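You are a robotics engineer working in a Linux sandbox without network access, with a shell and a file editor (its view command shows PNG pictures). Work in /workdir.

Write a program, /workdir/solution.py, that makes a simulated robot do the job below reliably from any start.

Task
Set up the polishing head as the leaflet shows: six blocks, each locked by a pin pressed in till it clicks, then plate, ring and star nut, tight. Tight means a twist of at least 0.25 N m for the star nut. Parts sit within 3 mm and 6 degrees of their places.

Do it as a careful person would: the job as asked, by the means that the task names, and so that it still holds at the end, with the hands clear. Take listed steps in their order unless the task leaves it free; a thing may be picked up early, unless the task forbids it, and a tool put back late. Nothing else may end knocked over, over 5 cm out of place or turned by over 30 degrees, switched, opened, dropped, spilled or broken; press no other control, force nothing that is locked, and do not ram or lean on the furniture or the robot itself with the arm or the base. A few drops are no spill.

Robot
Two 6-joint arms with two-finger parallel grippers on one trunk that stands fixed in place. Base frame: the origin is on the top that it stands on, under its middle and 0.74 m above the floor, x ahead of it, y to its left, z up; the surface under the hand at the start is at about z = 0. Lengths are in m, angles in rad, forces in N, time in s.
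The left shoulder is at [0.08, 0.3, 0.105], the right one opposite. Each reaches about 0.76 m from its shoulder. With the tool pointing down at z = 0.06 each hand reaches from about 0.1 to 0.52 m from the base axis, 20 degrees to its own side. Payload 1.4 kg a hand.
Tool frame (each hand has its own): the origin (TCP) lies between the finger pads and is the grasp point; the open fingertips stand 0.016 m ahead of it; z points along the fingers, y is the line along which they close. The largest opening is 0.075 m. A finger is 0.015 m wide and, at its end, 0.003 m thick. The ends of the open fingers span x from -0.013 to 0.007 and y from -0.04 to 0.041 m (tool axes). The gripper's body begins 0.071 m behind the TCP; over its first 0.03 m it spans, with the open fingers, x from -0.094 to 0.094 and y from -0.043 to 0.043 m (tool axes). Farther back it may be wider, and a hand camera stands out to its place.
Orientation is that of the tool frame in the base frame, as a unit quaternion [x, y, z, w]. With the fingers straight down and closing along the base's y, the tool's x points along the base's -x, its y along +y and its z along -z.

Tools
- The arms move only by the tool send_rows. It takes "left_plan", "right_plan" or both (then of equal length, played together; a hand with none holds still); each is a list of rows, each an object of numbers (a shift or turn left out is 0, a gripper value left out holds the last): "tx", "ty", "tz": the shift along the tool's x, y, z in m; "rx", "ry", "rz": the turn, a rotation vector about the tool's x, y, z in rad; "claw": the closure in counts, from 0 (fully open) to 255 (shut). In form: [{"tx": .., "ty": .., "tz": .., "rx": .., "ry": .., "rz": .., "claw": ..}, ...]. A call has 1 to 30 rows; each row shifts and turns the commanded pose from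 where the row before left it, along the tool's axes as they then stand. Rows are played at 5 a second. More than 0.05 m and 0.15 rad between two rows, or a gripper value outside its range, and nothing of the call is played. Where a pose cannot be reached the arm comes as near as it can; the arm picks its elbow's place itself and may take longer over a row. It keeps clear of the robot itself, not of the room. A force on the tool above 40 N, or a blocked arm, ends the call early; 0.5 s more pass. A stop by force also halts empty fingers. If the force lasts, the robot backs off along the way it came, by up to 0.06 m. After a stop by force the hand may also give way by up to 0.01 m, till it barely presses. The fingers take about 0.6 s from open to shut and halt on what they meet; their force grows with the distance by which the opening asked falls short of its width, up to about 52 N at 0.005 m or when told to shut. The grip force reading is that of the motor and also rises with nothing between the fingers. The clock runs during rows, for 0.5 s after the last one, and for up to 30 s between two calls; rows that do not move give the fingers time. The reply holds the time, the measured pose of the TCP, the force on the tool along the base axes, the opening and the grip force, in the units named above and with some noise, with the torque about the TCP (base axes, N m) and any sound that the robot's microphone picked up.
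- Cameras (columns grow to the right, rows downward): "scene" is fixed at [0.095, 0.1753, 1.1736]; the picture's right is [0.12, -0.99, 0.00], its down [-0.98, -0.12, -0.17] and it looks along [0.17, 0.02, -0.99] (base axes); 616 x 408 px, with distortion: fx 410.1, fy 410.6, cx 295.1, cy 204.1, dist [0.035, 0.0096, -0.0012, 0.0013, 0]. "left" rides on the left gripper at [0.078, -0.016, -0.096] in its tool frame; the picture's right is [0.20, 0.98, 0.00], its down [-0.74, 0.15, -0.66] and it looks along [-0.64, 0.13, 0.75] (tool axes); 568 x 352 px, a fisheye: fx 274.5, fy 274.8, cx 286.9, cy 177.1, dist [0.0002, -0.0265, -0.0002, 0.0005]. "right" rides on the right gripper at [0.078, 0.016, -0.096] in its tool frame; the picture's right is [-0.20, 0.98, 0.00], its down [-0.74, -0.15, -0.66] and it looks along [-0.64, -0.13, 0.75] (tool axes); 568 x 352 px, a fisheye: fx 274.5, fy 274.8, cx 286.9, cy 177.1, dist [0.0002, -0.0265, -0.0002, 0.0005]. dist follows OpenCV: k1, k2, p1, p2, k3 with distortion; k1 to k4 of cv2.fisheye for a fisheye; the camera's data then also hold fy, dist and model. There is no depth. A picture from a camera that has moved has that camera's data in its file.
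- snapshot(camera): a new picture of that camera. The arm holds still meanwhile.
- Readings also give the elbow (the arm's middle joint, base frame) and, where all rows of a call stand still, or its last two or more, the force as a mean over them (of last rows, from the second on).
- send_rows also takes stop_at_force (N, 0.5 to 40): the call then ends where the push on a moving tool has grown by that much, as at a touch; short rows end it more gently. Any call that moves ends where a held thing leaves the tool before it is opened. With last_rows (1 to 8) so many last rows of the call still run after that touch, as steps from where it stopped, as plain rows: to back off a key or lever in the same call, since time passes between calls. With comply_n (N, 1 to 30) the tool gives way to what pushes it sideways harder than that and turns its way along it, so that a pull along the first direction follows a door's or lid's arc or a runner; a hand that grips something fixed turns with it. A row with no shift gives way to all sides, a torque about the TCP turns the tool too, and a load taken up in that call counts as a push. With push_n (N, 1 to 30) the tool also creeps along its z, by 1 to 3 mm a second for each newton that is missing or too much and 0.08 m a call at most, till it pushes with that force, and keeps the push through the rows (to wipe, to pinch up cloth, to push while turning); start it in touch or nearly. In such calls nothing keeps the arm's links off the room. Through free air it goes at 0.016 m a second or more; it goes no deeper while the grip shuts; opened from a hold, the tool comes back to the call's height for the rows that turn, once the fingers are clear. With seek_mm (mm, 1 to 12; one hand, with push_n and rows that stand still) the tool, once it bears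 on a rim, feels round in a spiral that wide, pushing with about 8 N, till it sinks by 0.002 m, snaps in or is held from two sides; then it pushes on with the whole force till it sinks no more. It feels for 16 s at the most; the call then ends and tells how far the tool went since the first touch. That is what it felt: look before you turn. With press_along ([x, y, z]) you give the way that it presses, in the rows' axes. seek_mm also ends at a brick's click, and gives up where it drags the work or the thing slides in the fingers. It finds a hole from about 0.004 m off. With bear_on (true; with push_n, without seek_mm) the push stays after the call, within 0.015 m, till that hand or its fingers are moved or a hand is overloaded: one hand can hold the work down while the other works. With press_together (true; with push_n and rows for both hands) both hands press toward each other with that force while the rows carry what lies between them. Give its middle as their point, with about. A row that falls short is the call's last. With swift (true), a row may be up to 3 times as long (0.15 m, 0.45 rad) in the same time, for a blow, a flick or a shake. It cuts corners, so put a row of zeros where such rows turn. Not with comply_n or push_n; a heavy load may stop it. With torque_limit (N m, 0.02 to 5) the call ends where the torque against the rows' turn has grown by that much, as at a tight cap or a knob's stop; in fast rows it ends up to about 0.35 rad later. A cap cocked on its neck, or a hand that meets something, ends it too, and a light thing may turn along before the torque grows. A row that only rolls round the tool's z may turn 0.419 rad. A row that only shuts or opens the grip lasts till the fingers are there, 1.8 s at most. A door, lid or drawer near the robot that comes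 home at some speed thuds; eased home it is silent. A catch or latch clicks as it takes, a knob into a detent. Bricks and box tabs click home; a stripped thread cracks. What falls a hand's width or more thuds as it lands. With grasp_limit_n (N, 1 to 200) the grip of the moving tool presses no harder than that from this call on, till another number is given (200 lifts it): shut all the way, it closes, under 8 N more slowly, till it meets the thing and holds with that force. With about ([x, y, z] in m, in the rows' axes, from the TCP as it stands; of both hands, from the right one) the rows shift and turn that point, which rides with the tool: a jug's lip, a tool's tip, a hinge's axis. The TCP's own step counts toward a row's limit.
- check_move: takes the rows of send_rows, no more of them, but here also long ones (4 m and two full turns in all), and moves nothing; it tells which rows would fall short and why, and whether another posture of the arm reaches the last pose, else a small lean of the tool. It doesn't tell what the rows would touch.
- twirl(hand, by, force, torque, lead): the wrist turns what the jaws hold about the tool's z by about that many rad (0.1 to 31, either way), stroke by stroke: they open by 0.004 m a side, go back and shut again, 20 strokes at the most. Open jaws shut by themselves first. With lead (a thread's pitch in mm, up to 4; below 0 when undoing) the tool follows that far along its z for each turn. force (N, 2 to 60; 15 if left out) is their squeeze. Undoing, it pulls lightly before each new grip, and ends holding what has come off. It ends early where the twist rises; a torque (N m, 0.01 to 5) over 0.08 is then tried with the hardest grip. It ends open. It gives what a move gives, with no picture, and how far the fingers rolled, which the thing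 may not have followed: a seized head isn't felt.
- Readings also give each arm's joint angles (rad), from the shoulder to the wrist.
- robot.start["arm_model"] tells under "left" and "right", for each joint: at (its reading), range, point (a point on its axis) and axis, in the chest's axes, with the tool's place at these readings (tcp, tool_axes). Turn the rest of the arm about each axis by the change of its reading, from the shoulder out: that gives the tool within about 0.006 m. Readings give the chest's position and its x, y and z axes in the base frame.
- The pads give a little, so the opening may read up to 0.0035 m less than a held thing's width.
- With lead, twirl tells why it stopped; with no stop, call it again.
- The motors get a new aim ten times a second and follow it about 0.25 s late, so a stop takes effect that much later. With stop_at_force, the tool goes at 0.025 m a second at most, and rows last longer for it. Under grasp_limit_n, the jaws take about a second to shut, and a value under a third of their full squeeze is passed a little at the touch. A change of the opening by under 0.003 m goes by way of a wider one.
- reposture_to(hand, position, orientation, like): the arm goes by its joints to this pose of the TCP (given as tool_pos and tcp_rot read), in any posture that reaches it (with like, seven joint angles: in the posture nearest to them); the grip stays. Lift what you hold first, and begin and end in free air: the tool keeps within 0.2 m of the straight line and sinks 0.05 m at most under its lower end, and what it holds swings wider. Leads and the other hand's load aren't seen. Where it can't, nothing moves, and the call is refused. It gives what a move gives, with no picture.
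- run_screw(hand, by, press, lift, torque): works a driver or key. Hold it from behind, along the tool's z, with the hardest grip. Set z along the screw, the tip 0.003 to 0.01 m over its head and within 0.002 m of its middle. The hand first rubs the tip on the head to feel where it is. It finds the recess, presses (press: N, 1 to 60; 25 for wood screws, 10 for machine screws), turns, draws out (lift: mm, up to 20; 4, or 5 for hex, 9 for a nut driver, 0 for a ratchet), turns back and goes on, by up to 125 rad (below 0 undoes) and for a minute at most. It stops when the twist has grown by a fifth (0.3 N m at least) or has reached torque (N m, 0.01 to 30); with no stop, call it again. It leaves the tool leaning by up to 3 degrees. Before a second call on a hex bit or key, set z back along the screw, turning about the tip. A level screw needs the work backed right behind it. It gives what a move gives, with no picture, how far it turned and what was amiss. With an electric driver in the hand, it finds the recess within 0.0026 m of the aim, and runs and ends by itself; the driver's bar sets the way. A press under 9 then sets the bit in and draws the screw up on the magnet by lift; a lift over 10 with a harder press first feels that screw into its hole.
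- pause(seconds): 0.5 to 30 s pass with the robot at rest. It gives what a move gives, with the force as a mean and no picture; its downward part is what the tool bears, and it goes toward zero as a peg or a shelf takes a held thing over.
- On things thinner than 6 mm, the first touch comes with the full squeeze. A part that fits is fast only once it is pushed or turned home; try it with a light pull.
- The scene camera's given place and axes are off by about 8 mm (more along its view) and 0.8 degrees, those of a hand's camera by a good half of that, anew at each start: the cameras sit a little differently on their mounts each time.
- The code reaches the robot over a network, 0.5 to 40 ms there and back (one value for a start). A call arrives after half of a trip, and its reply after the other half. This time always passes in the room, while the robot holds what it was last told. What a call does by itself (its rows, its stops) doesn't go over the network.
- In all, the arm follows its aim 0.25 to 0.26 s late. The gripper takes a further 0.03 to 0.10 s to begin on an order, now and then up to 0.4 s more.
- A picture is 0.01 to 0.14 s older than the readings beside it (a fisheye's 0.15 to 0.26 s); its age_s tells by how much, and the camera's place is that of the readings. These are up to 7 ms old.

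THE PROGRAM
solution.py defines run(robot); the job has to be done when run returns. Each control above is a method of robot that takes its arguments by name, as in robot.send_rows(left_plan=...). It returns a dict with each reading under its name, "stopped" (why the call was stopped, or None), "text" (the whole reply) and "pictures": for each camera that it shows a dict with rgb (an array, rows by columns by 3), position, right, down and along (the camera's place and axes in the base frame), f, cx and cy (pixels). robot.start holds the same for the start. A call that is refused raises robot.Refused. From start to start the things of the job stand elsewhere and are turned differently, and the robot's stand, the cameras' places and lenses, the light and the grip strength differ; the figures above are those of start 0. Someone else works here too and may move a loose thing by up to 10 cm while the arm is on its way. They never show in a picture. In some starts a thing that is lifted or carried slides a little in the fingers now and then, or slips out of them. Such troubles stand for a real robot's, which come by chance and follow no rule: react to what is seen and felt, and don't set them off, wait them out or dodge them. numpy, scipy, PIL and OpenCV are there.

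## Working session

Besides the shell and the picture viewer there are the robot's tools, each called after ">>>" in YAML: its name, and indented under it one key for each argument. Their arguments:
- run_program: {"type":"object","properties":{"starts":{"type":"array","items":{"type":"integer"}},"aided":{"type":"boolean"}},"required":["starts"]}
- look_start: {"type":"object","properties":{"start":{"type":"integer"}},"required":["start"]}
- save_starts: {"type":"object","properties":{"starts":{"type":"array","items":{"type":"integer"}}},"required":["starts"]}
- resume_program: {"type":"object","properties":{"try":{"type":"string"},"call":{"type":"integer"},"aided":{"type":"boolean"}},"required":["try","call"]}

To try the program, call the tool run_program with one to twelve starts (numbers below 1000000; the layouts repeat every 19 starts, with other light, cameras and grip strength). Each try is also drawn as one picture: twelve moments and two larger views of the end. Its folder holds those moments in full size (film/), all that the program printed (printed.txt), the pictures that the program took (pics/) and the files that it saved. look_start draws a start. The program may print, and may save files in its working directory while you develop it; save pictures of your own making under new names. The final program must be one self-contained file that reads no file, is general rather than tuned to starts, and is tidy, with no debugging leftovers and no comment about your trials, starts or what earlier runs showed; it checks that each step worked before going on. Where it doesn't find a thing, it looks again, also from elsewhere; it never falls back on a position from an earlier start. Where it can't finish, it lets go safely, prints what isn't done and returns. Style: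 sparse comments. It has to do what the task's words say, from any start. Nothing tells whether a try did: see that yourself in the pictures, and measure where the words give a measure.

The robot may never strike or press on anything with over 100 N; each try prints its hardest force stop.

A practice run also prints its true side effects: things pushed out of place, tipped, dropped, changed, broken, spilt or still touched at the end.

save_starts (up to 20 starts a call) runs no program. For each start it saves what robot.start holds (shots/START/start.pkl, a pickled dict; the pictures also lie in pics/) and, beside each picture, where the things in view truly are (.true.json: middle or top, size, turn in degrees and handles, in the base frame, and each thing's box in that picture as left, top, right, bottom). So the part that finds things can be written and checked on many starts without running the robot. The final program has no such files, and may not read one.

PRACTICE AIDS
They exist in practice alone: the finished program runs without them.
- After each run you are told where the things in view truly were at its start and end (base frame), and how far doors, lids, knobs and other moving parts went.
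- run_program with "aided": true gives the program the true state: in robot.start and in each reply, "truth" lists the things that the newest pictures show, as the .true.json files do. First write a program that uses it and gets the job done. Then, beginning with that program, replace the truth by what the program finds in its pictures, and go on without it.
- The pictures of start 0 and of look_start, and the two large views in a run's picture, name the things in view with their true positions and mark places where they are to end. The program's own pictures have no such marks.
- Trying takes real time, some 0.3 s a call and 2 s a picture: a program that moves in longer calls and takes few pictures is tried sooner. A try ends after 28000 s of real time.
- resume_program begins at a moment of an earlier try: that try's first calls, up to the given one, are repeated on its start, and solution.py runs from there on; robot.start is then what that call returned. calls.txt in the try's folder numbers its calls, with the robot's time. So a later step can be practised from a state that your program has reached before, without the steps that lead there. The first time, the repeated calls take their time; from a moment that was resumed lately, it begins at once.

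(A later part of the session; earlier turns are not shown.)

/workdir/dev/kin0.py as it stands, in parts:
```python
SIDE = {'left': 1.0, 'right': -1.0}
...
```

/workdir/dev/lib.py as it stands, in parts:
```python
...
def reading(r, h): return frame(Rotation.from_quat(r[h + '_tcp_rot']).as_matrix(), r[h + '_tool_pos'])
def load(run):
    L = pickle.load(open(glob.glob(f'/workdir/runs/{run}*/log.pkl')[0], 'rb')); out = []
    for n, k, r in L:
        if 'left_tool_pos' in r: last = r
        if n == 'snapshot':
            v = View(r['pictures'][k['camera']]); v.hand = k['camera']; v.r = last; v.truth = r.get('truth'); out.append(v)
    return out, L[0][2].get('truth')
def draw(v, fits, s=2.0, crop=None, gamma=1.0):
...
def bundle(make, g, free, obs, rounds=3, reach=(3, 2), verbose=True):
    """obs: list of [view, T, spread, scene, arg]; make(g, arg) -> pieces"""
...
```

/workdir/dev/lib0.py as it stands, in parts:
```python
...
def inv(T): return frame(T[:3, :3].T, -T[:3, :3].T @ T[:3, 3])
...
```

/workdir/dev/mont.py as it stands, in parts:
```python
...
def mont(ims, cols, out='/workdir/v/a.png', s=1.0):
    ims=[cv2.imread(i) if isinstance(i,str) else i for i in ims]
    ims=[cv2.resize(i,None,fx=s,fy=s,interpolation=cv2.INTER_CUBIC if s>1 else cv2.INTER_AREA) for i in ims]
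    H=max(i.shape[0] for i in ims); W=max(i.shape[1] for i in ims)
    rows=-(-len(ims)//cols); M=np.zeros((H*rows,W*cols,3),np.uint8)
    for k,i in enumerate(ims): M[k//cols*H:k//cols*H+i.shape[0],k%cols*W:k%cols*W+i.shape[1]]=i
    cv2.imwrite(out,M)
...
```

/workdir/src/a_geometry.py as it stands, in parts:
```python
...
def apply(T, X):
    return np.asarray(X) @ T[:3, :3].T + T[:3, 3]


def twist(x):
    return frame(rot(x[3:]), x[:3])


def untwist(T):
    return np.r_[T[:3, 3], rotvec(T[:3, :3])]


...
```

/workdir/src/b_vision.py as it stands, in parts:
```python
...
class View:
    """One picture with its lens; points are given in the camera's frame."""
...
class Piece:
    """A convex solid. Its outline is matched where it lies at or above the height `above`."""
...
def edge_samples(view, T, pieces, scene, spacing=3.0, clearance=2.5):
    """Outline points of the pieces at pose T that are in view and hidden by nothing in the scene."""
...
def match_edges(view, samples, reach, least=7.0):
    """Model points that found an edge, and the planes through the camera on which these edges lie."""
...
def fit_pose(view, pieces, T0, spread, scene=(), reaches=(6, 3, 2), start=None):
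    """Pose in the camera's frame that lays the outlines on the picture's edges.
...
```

View /workdir/v/a.png

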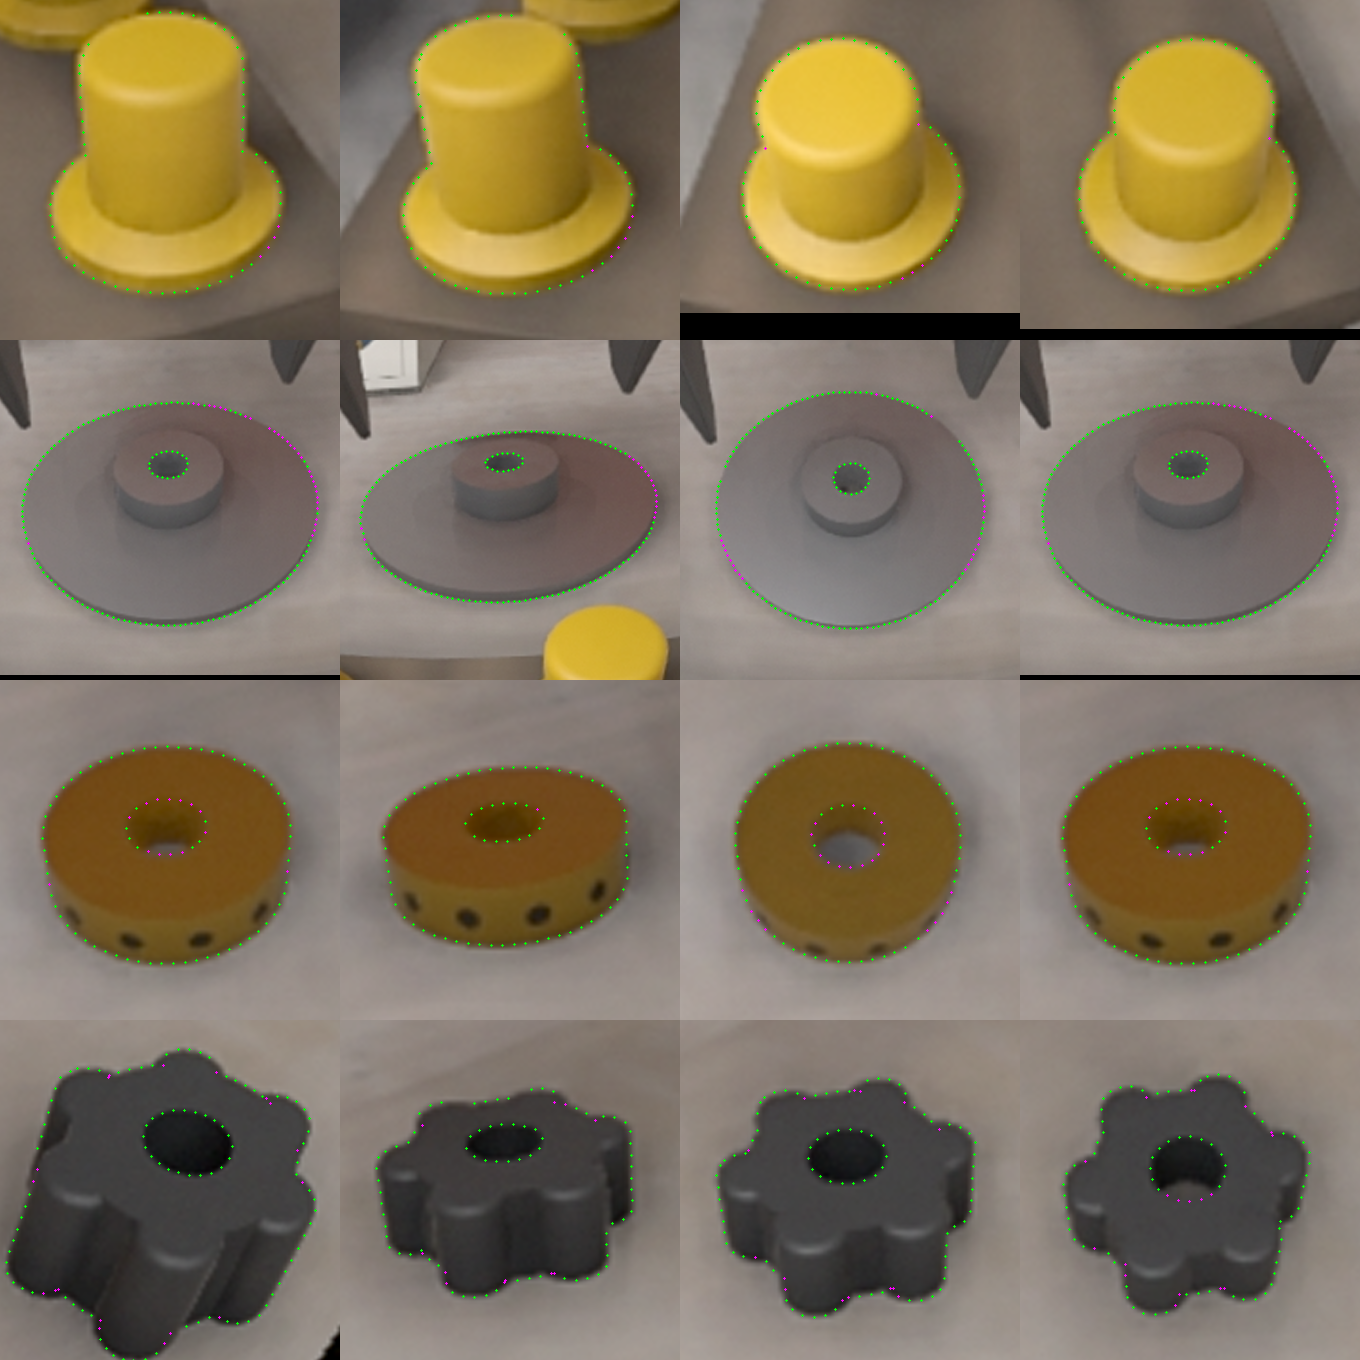

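```bash
cd /workdir/dev; cat >> shapes.py <<'EOF'
GF = dict(xf=6., xf2=6., zt=16., xb0=-5., t0=2.5, y0=0., z1=-10., xb1=-20., t1=7., y1=0., z2=-28., xb2=-30., t2=13., z3=-52., xb3=-50., t3=24., y3=0.)
def fingers(g, w):
    P = []
    xf = lambda z: g['xf'] + (g['xf2'] - g['xf']) * (g['zt'] - z) / 68
    yi = lambda z: g['y0'] + (g['y3'] - g['y0']) * (g['zt'] - z) / 68
    lv = [(g['zt'], g['xb0'], g['t0']), (g['z1'], g['xb1'], g['t1']), (g['z2'], g['xb2'], g['t2']), (g['z3'], g['xb3'], g['t3'])]
    for s in (-1, 1):
        for a, b in zip(lv, lv[1:]):
            P.append(Piece(np.array([[x, s * (w * 500 + y), z] for z, xb, t in (a, b) for x, y in ((xf(z), yi(z)), (xf(z), t), (xb, yi(z)), (xb, yi(z) + (t - yi(z)) * .6))]) * MM, 'black', -.048))
    return P
EOF
cat > ba5.py <<'EOF'
from shapes import *
obs = []; sp = [.004] * 3 + [.008] * 3
MO = {}
for i in range(19):
    d = pickle.load(open(f'../shots/{i}/start.pkl', 'rb'))
    for h in SIDE:
        v = View(d['pictures'][h]); v.hand = h
        T0 = inv(v.given) @ reading(d, h)
        MO.setdefault(h, []).append(untwist(inv(T0)))
        obs.append([v, T0, sp, [], .075, T0])
for h in SIDE: MO[h] = np.median(MO[h], 0)
MO['left'][:3] = [.0781, -.0162, -.0959]; MO['right'][:3] = [.0781, .0162, -.0959]; print(MO)
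vs, _ = load('004')
for v in vs[38:50]: obs.append([v, None, sp, [], round(v.r[v.hand + '_grip_width'], 4), None])
for o in obs:
    o[5] = inv(twist(MO[o[0].hand])); o[1] = fit_pose(o[0], fingers(GF, o[4]), o[5], sp, (), (25, 18, 12, 8)).T
g = dict(GF); free = ['xf', 'xf2', 'xb0', 't0', 'y0', 'z1', 'xb1', 't1', 'xb2', 't2', 'xb3', 't3', 'y3']
g = bundle(fingers, g, free, obs, 4, (8, 6), False); g = bundle(fingers, g, free, obs, 4, (4, 3), False); g = bundle(fingers, g, free, obs, 8)
E = np.array([untwist(inv(o[5]) @ o[1]) * ([1000] * 3 + [57.3] * 3) for o in obs])
print(E[:38].mean(0), E[:38].std(0)); print(E[38::2]); print(E[39::2])
mont([draw(o[0], [o[6]], 1.7, None, .6)[180:, 170:830] for o in (obs[0], obs[1], obs[42], obs[47])], 2)
EOF
python3 ba5.py
```

```text
{'left': array([ 0.078, -0.016, -0.096, -0.6  , -0.489,  1.304]), 'right': array([ 0.078,  0.016, -0.096, -0.515, -0.632,  1.69 ])}
{'xf': 8.98, 'xf2': 9.66, 'zt': 16.0, 'xb0': 9.71, 't0': -0.1, 'y0': -1.92, 'z1': -8.67, 'xb1': -15.91, 't1': 3.32, 'y1': 0.0, 'z2': -28.0, 'xb2': -31.84, 't2': 8.61, 'z3': -52.0, 'xb3': -51.59, 't3': 18.59, 'y3': 0.9} med 0.185 sd [0.65 0.66 0.63 0.19 0.1  0.23 0.67 0.15 0.7  0.19 0.8  0.27 0.13] share [0.81 0.76 0.78 0.78 0.73 0.76 0.76 0.77 0.71 0.75 0.65 0.76 0.76 0.78 0.72 0.76 0.74 0.78 0.8  0.78 0.76 0.77 0.71 0.75 0.72 0.75 0.73 0.78 0.72 0.74 0.67 0.78 0.77
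 0.78 0.78 0.77 0.75 0.75 0.75 0.71 0.72 0.7  0.72 0.75 0.64 0.46 0.67 0.7  0.74 0.76]
[-0.331 -0.606  6.165  0.122  0.063  0.021] [3.593 3.139 3.911 0.234 0.18  0.158]
[[ 1.236  1.514  3.062  0.135  0.083  0.293]
 [ 2.322  1.408  1.565 -0.025 -0.139  0.362]
 [ 5.249  0.629 -2.296 -0.218 -0.127 -0.426]
 [ 6.751  0.177 -3.506 -0.12  -0.063 -1.059]
 [ 2.961  1.055  1.528  0.116 -0.033 -0.02 ]
 [ 0.289  1.719  4.5    0.071  0.208  0.204]]
[[-4.975 -4.356  7.62   0.463  0.073  0.146]
 [-3.33  -3.754  5.025  0.456 -0.04   0.266]
 [ 1.202 -2.668 -1.187  0.811 -0.249  0.552]
 [ 4.432 -1.507 -4.033  0.485 -0.132  0.613]
 [ 1.104 -2.317  0.557  0.339  0.045 -0.051]
 [-5.719 -4.639  8.761  0.339  0.199 -0.003]]
```

```bash
cd /workdir/dev; cat > t.py <<'EOF'
from shapes import *
vs, _ = load('004')
ims=[]
for k in (49,41,45,47):
    v=vs[k]; im=(255*(v.rgb[...,::-1]/255)**.55).astype(np.uint8)
    ims.append(cv2.resize(im[120:330,170:420],None,fx=3.4,fy=3.4,interpolation=cv2.INTER_CUBIC)); print(v.r['right_grip_width'])
mont(ims,2)
EOF
python3 t.py
```

```text
0.0749
0.0401
0.01
0.0
```

View /workdir/v/a.png

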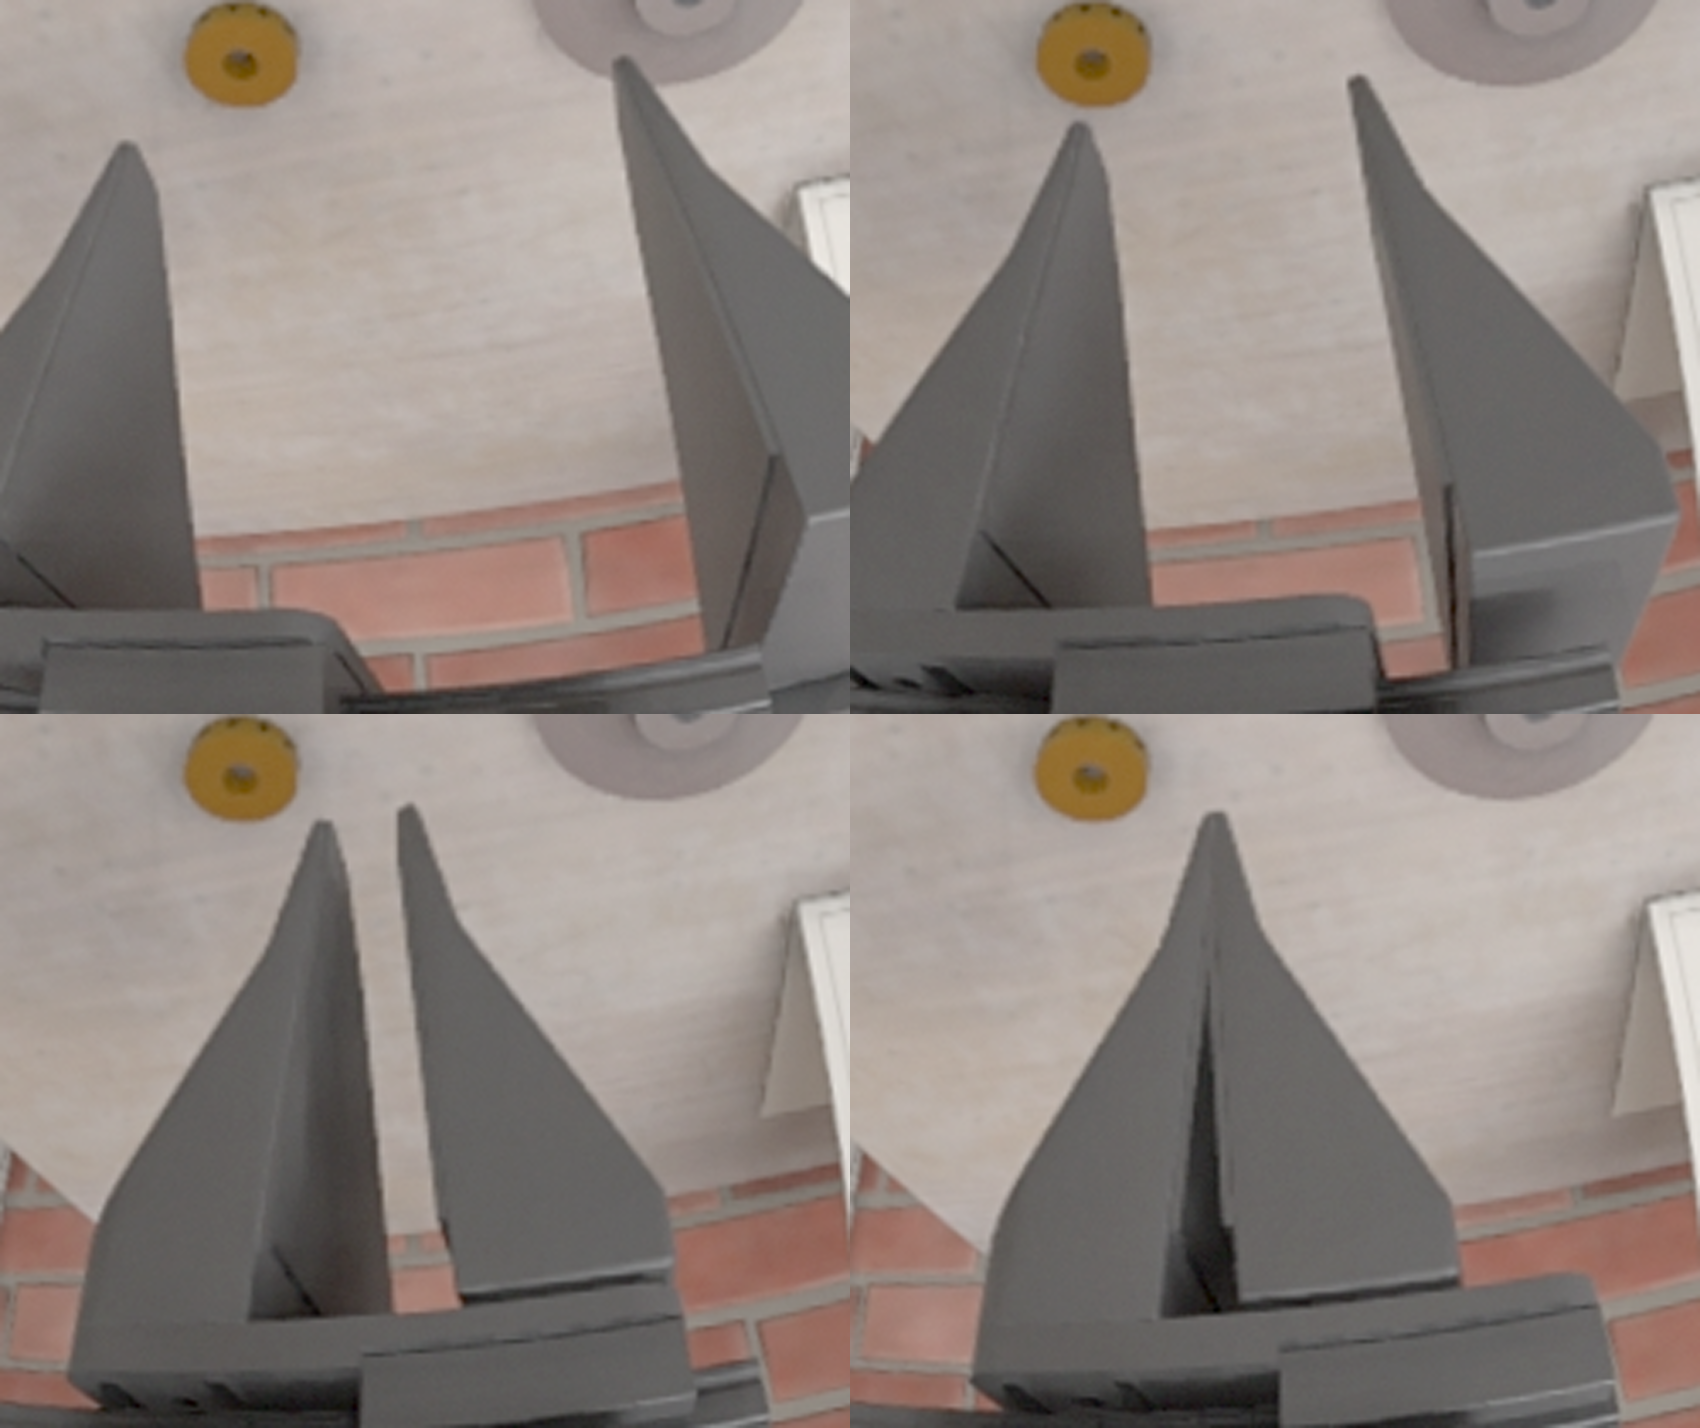

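```bash
cd /workdir/dev; cat >> shapes.py <<'EOF'
GF = dict(xf=6., xf2=6., zt=16., xb0=-4., t0=1.6, y0=0., z1=-8., xb1=-18., t1=6., z2=-28., xb2=-31., t2=12., z3=-50., xb3=-46., t3=21., y3=3.)
EOF
cat > ba5.py <<'EOF'
from shapes import *
sp = np.array([.004] * 3 + [.008] * 3); W = np.diag(sp ** -2.)
MO = {'left': np.array([.0781, -.0162, -.0959, -.600, -.489, 1.304]), 'right': np.array([.0781, .0162, -.0959, -.515, -.632, 1.690])}
groups = []
for i in range(19):
    d = pickle.load(open(f'../shots/{i}/start.pkl', 'rb'))
    for h in SIDE: groups.append([h, None, [(View(d['pictures'][h]), .075)]])
vs, _ = load('004')
for h in SIDE: groups.append([h, None, [(v, round(v.r[h + '_grip_width'], 4)) for v in vs[38:50] if v.hand == h]])
g = dict(GF); free = [k for k in g if k not in ('zt', 'z2', 'z3')]
for G in groups: G[1] = fit_pose(G[2][-1][0], fingers(g, .075), inv(twist(MO[G[0]])), sp, (), (25, 18, 12, 8)).T
for reach in (8, 6, 5, 4, 3, 3, 2, 2, 2, 2, 2, 2):
    A = np.eye(len(free)) * .05; b = .05 * np.array([g[k] - GF[k] for k in free]); cache = {}; keep = []; R = []
    for G in groups:
        T = G[1]; Js, Jgs, rs = [], [], []
        for v, w in G[2]:
            if w not in cache: cache[w] = (fingers(g, w), [fingers({**g, k: g[k] + .01}, w) for k in free])
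            P, Ps = cache[w]; S = edge_samples(v, T, P, [], 2.); found, planes = match_edges(v, S, reach); planes = planes[found]
            def pts(Q): return np.vstack([Q[k].points[P[k].last[0]] * P[k].last[2][:, None] + Q[k].points[P[k].last[1]] * (1 - P[k].last[2][:, None]) for k in range(len(P))])[S.index][found]
            X = pts(P); Y = apply(T, X); gain = v.f[0] / np.linalg.norm(Y, axis=1); loc = planes @ T[:3, :3]
            rs.append((planes * Y).sum(1) * gain); Js.append(np.c_[loc, np.cross(X, loc)] * gain[:, None]); Jgs.append(np.stack([((pts(Q) - X) * loc).sum(1) * gain / .01 for Q in Ps], 1))
        r, J, Jg = np.concatenate(rs), np.vstack(Js), np.vstack(Jgs); sc = max(.45, reach / 3.5); w = .25 / sc ** 2 / (1 + (r / sc) ** 2) ** 1.5 * (3 if len(rs) > 1 else 1)
        Hi = np.linalg.inv(J.T @ (J * w[:, None]) + W); B = Jg.T @ (J * w[:, None]); c = J.T @ (w * r) + W @ untwist(twist(MO[G[0]]) @ T)
        A += Jg.T @ (Jg * w[:, None]) - B @ Hi @ B.T; b += Jg.T @ (w * r) - B @ Hi @ c; keep.append((Hi, B, c)); R.append(r)
    x = -np.linalg.solve(A, b)
    for k, d in zip(free, x): g[k] += d
    for G, (Hi, B, c) in zip(groups, keep): G[1] = G[1] @ twist(-Hi @ (c + B.T @ x))
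print({k: round(float(v), 2) for k, v in g.items()}, np.median(abs(np.concatenate(R))), np.mean(abs(np.concatenate(R)) < .9), np.sqrt(np.diag(np.linalg.inv(A))).round(2))
E = np.array([untwist(twist(MO[G[0]]) @ G[1]) * ([1000] * 3 + [57.3] * 3) for G in groups]); print(E[:38].mean(0), E[:38].std(0))
for G, e in zip(groups[-2:], E[-2:]):
    print('shared', e, untwist(inv(twist(MO[G[0]])) @ inv(G[1])) * ([1000] * 3 + [57.3] * 3))
    for v, w in G[2]:
        f = fit_pose(v, fingers(g, w), inv(twist(MO[G[0]])), sp, (), (4, 2, 2), start=G[1]); print(w, untwist(twist(MO[G[0]]) @ f.T) * ([1000] * 3 + [57.3] * 3), f.share)
v, w = groups[-1][2][-1]; f = fit_pose(v, fingers(g, w), groups[-1][1], sp, (), (2,))
mont([draw(v, [f], 2.6, None, .6)[330:, 300:1230]], 1)
EOF
python3 ba5.py
```

```text
{'xf': 6.08, 'xf2': 6.57, 'zt': 16.0, 'xb0': 6.65, 't0': 1.5, 'y0': -0.82, 'z1': -5.86, 'xb1': -17.29, 't1': 4.37, 'z2': -28.0, 'xb2': -36.27, 't2': 10.21, 'z3': -50.0, 'xb3': -54.71, 't3': 19.5, 'y3': 2.43} 0.19463190711715941 0.8462510530749789 [0.61 0.61 0.87 0.11 0.05 0.17 0.62 0.06 0.61 0.07 0.64 0.12 0.04]
[ 0.088 -0.648  9.086  0.136  0.072  0.045] [3.729 3.274 4.066 0.242 0.201 0.163]
shared [0.794 2.394 7.458 0.141 0.111 0.387] [-3.253  4.823 -5.429 -0.137  0.341 -0.215]
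0.057 [0.828 2.35  7.301 0.141 0.097 0.34 ] 0.7512953367875648
0.04 [0.789 2.425 7.367 0.099 0.004 0.408] 0.7513227513227513
0.0219 [ 1.267  2.295  6.716  0.038 -0.004  0.277] 0.7337278106508875
0.0103 [ 0.811  2.352  7.251  0.146 -0.01   0.503] 0.7409638554216867
0.0 [ 1.598  1.996  3.54   0.203 -0.226 -0.053] 0.5632183908045977
0.0751 [0.716 2.266 7.352 0.081 0.205 0.162] 0.7446808510638298
shared [-5.693 -5.266 12.311  0.684  0.245  0.511] [  1.876   2.829 -13.703  -0.101   0.878   0.087]
0.057 [-5.704 -5.417 12.085  0.489  0.044  0.075] 0.7213114754098361
0.0401 [-5.62  -5.221 11.916  0.451  0.088  0.187] 0.7182320441988951
0.0219 [-3.089 -4.413  7.818  0.396 -0.109 -0.075] 0.7439024390243902
0.01 [-1.387 -3.982  5.705  0.506 -0.108  0.173] 0.7100591715976331
0.0 [ 0.473 -2.791  1.45  -0.136 -0.128  0.034] 0.5333333333333333
0.0749 [-5.511 -5.34  11.828  0.324  0.185  0.039] 0.7627118644067796
```

```bash
cd /workdir; ls; ls src dev runs; cat src/a_geometry.py
```

```text
dev
pics
runs
shots
solution.py
src
start0
v
dev:
ba2.py
ba3.py
ba4.py
ba5.py
base0.py
cams5.pkl
e1.py
e2.py
e3.py
e4.py
headba.py
headfit.pkl
kin0.py
lib.py
lib0.py
mont.py
shapes.py
t.py
vis0.py

runs:
002_start18
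003_start18
004_start10
005_start10
006_start10
007_start10

src:
a_geometry.py
b_vision.py
"""Sets up the polishing head: six blocks, six lock pins, clamp plate, water ring and star nut."""
import itertools
import time
from types import SimpleNamespace

import cv2
import numpy as np
from scipy.optimize import least_squares
from scipy.spatial import ConvexHull
from scipy.spatial.transform import Rotation

MM = 0.001
DEG = np.pi / 180
UP = np.array([0.0, 0.0, 1.0])
DOWN = np.diag([-1.0, 1.0, -1.0])


# ---------------------------------------------------------------- poses

def rx(a):
    c, s = np.cos(a), np.sin(a)
    return np.array([[1, 0, 0], [0, c, -s], [0, s, c]])


def ry(a):
    c, s = np.cos(a), np.sin(a)
    return np.array([[c, 0, s], [0, 1, 0], [-s, 0, c]])


def rz(a):
    c, s = np.cos(a), np.sin(a)
    return np.array([[c, -s, 0], [s, c, 0], [0, 0, 1]])


def rot(v):
    return cv2.Rodrigues(np.array(v, float))[0]


def rotvec(R):
    s = np.array([R[2, 1] - R[1, 2], R[0, 2] - R[2, 0], R[1, 0] - R[0, 1]]) / 2
    sine, cosine = np.linalg.norm(s), (np.trace(R) - 1) / 2
    if cosine < -0.9:
        return Rotation.from_matrix(R).as_rotvec()
    return s * (np.arctan2(sine, cosine) / sine if sine > 1e-12 else 1.0)


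def frame(R, p):
    T = np.eye(4)
    T[:3, :3], T[:3, 3] = R, p
    return T


def shift(x=0.0, y=0.0, z=0.0):
    return frame(np.eye(3), [x, y, z])


def upright(p, yaw=0.0):
    return frame(rz(yaw), p)


def inv(T):
    return frame(T[:3, :3].T, -T[:3, :3].T @ T[:3, 3])


def apply(T, X):
    return np.asarray(X) @ T[:3, :3].T + T[:3, 3]


def twist(x):
    return frame(rot(x[3:]), x[:3])


def untwist(T):
    return np.r_[T[:3, 3], rotvec(T[:3, :3])]


def unit(v):
    return v / (np.linalg.norm(v, axis=-1, keepdims=True) + 1e-12)


def wrap(a, period=2 * np.pi):
    return (a + period / 2) % period - period / 2


def yaw_of(T):
    return np.arctan2(T[1, 0] - T[0, 1], T[0, 0] + T[1, 1])


def lean_of(T):
    return np.arccos(np.clip(T[2, 2], -1, 1))


def apart(A, B):
    return np.linalg.norm(A[:2, 3] - B[:2, 3])


def tool(p, yaw, tilt=0.0, roll=0.0):
    """Tool pose with the fingers down, the camera looking along yaw and the fingers swung ahead by tilt."""
    return frame(rz(yaw) @ rx(roll) @ ry(-tilt) @ DOWN, p)


# ---------------------------------------------------------------- arm kinematics

SIDE = {'left': 1.0, 'right': -1.0}
UPPER_ARM, FOREARM, WRIST_DROP, ELBOW_BEND = 0.264, 0.2522, 0.074, 0.2403
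WRIST_TO_TCP = np.array([0.044, 0.0, 0.1662])
LOW = np.array([-2.58, -1.53, 0.035, -1.535, -1.535, -2.059])
HIGH = np.array([2.58, 2.05, 3.05, 1.535, 1.535, 2.059])


def arm_base(hand):
    return np.array([0.06, 0.3 * SIDE[hand], 0.105])


def chain(q, hand):
    """Shoulder, elbow, forearm end, wrist centre and the tool pose."""
    A = rz(q[0])
    shoulder = arm_base(hand) + 0.02 * A[:, 0]
    elbow = shoulder + UPPER_ARM * A @ ry(q[1])[:, 2]
    end = elbow + FOREARM * A @ ry(q[1] + q[2] - ELBOW_BEND)[:, 2]
    A = A @ ry(q[1] + q[2] + q[3] - np.pi)
    wrist = end - WRIST_DROP * A[:, 2]
    R = A @ rx(q[4]) @ rz(q[5]) @ DOWN
    return shoulder, elbow, end, wrist, frame(R, wrist + R @ WRIST_TO_TCP)


def fk(q, hand):
    return chain(q, hand)[4]


def ik(T, hand):
    R = T[:3, :3]
    w = T[:3, 3] - R @ WRIST_TO_TCP - arm_base(hand)
    pan = np.arctan2(w[1], w[0])
    M = rz(-pan) @ R @ DOWN
    pitch = np.arctan2(M[0, 2], M[2, 2])
    x = np.hypot(w[0], w[1]) - 0.02 + WRIST_DROP * np.sin(pitch)
    z = w[2] + WRIST_DROP * np.cos(pitch)
    c = (x * x + z * z - UPPER_ARM ** 2 - FOREARM ** 2) / (2 * UPPER_ARM * FOREARM)
    if abs(c) > 1:
        return None
    bend = np.arccos(c)
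    lift = np.arctan2(x, z) - np.arctan2(FOREARM * np.sin(bend), UPPER_ARM + FOREARM * c)
    elbow = bend + ELBOW_BEND
    return np.array([pan, lift, elbow, pitch + np.pi - lift - elbow,
                     -np.arcsin(np.clip(M[1, 2], -1, 1)), np.arctan2(M[1, 0], M[1, 1])])
```

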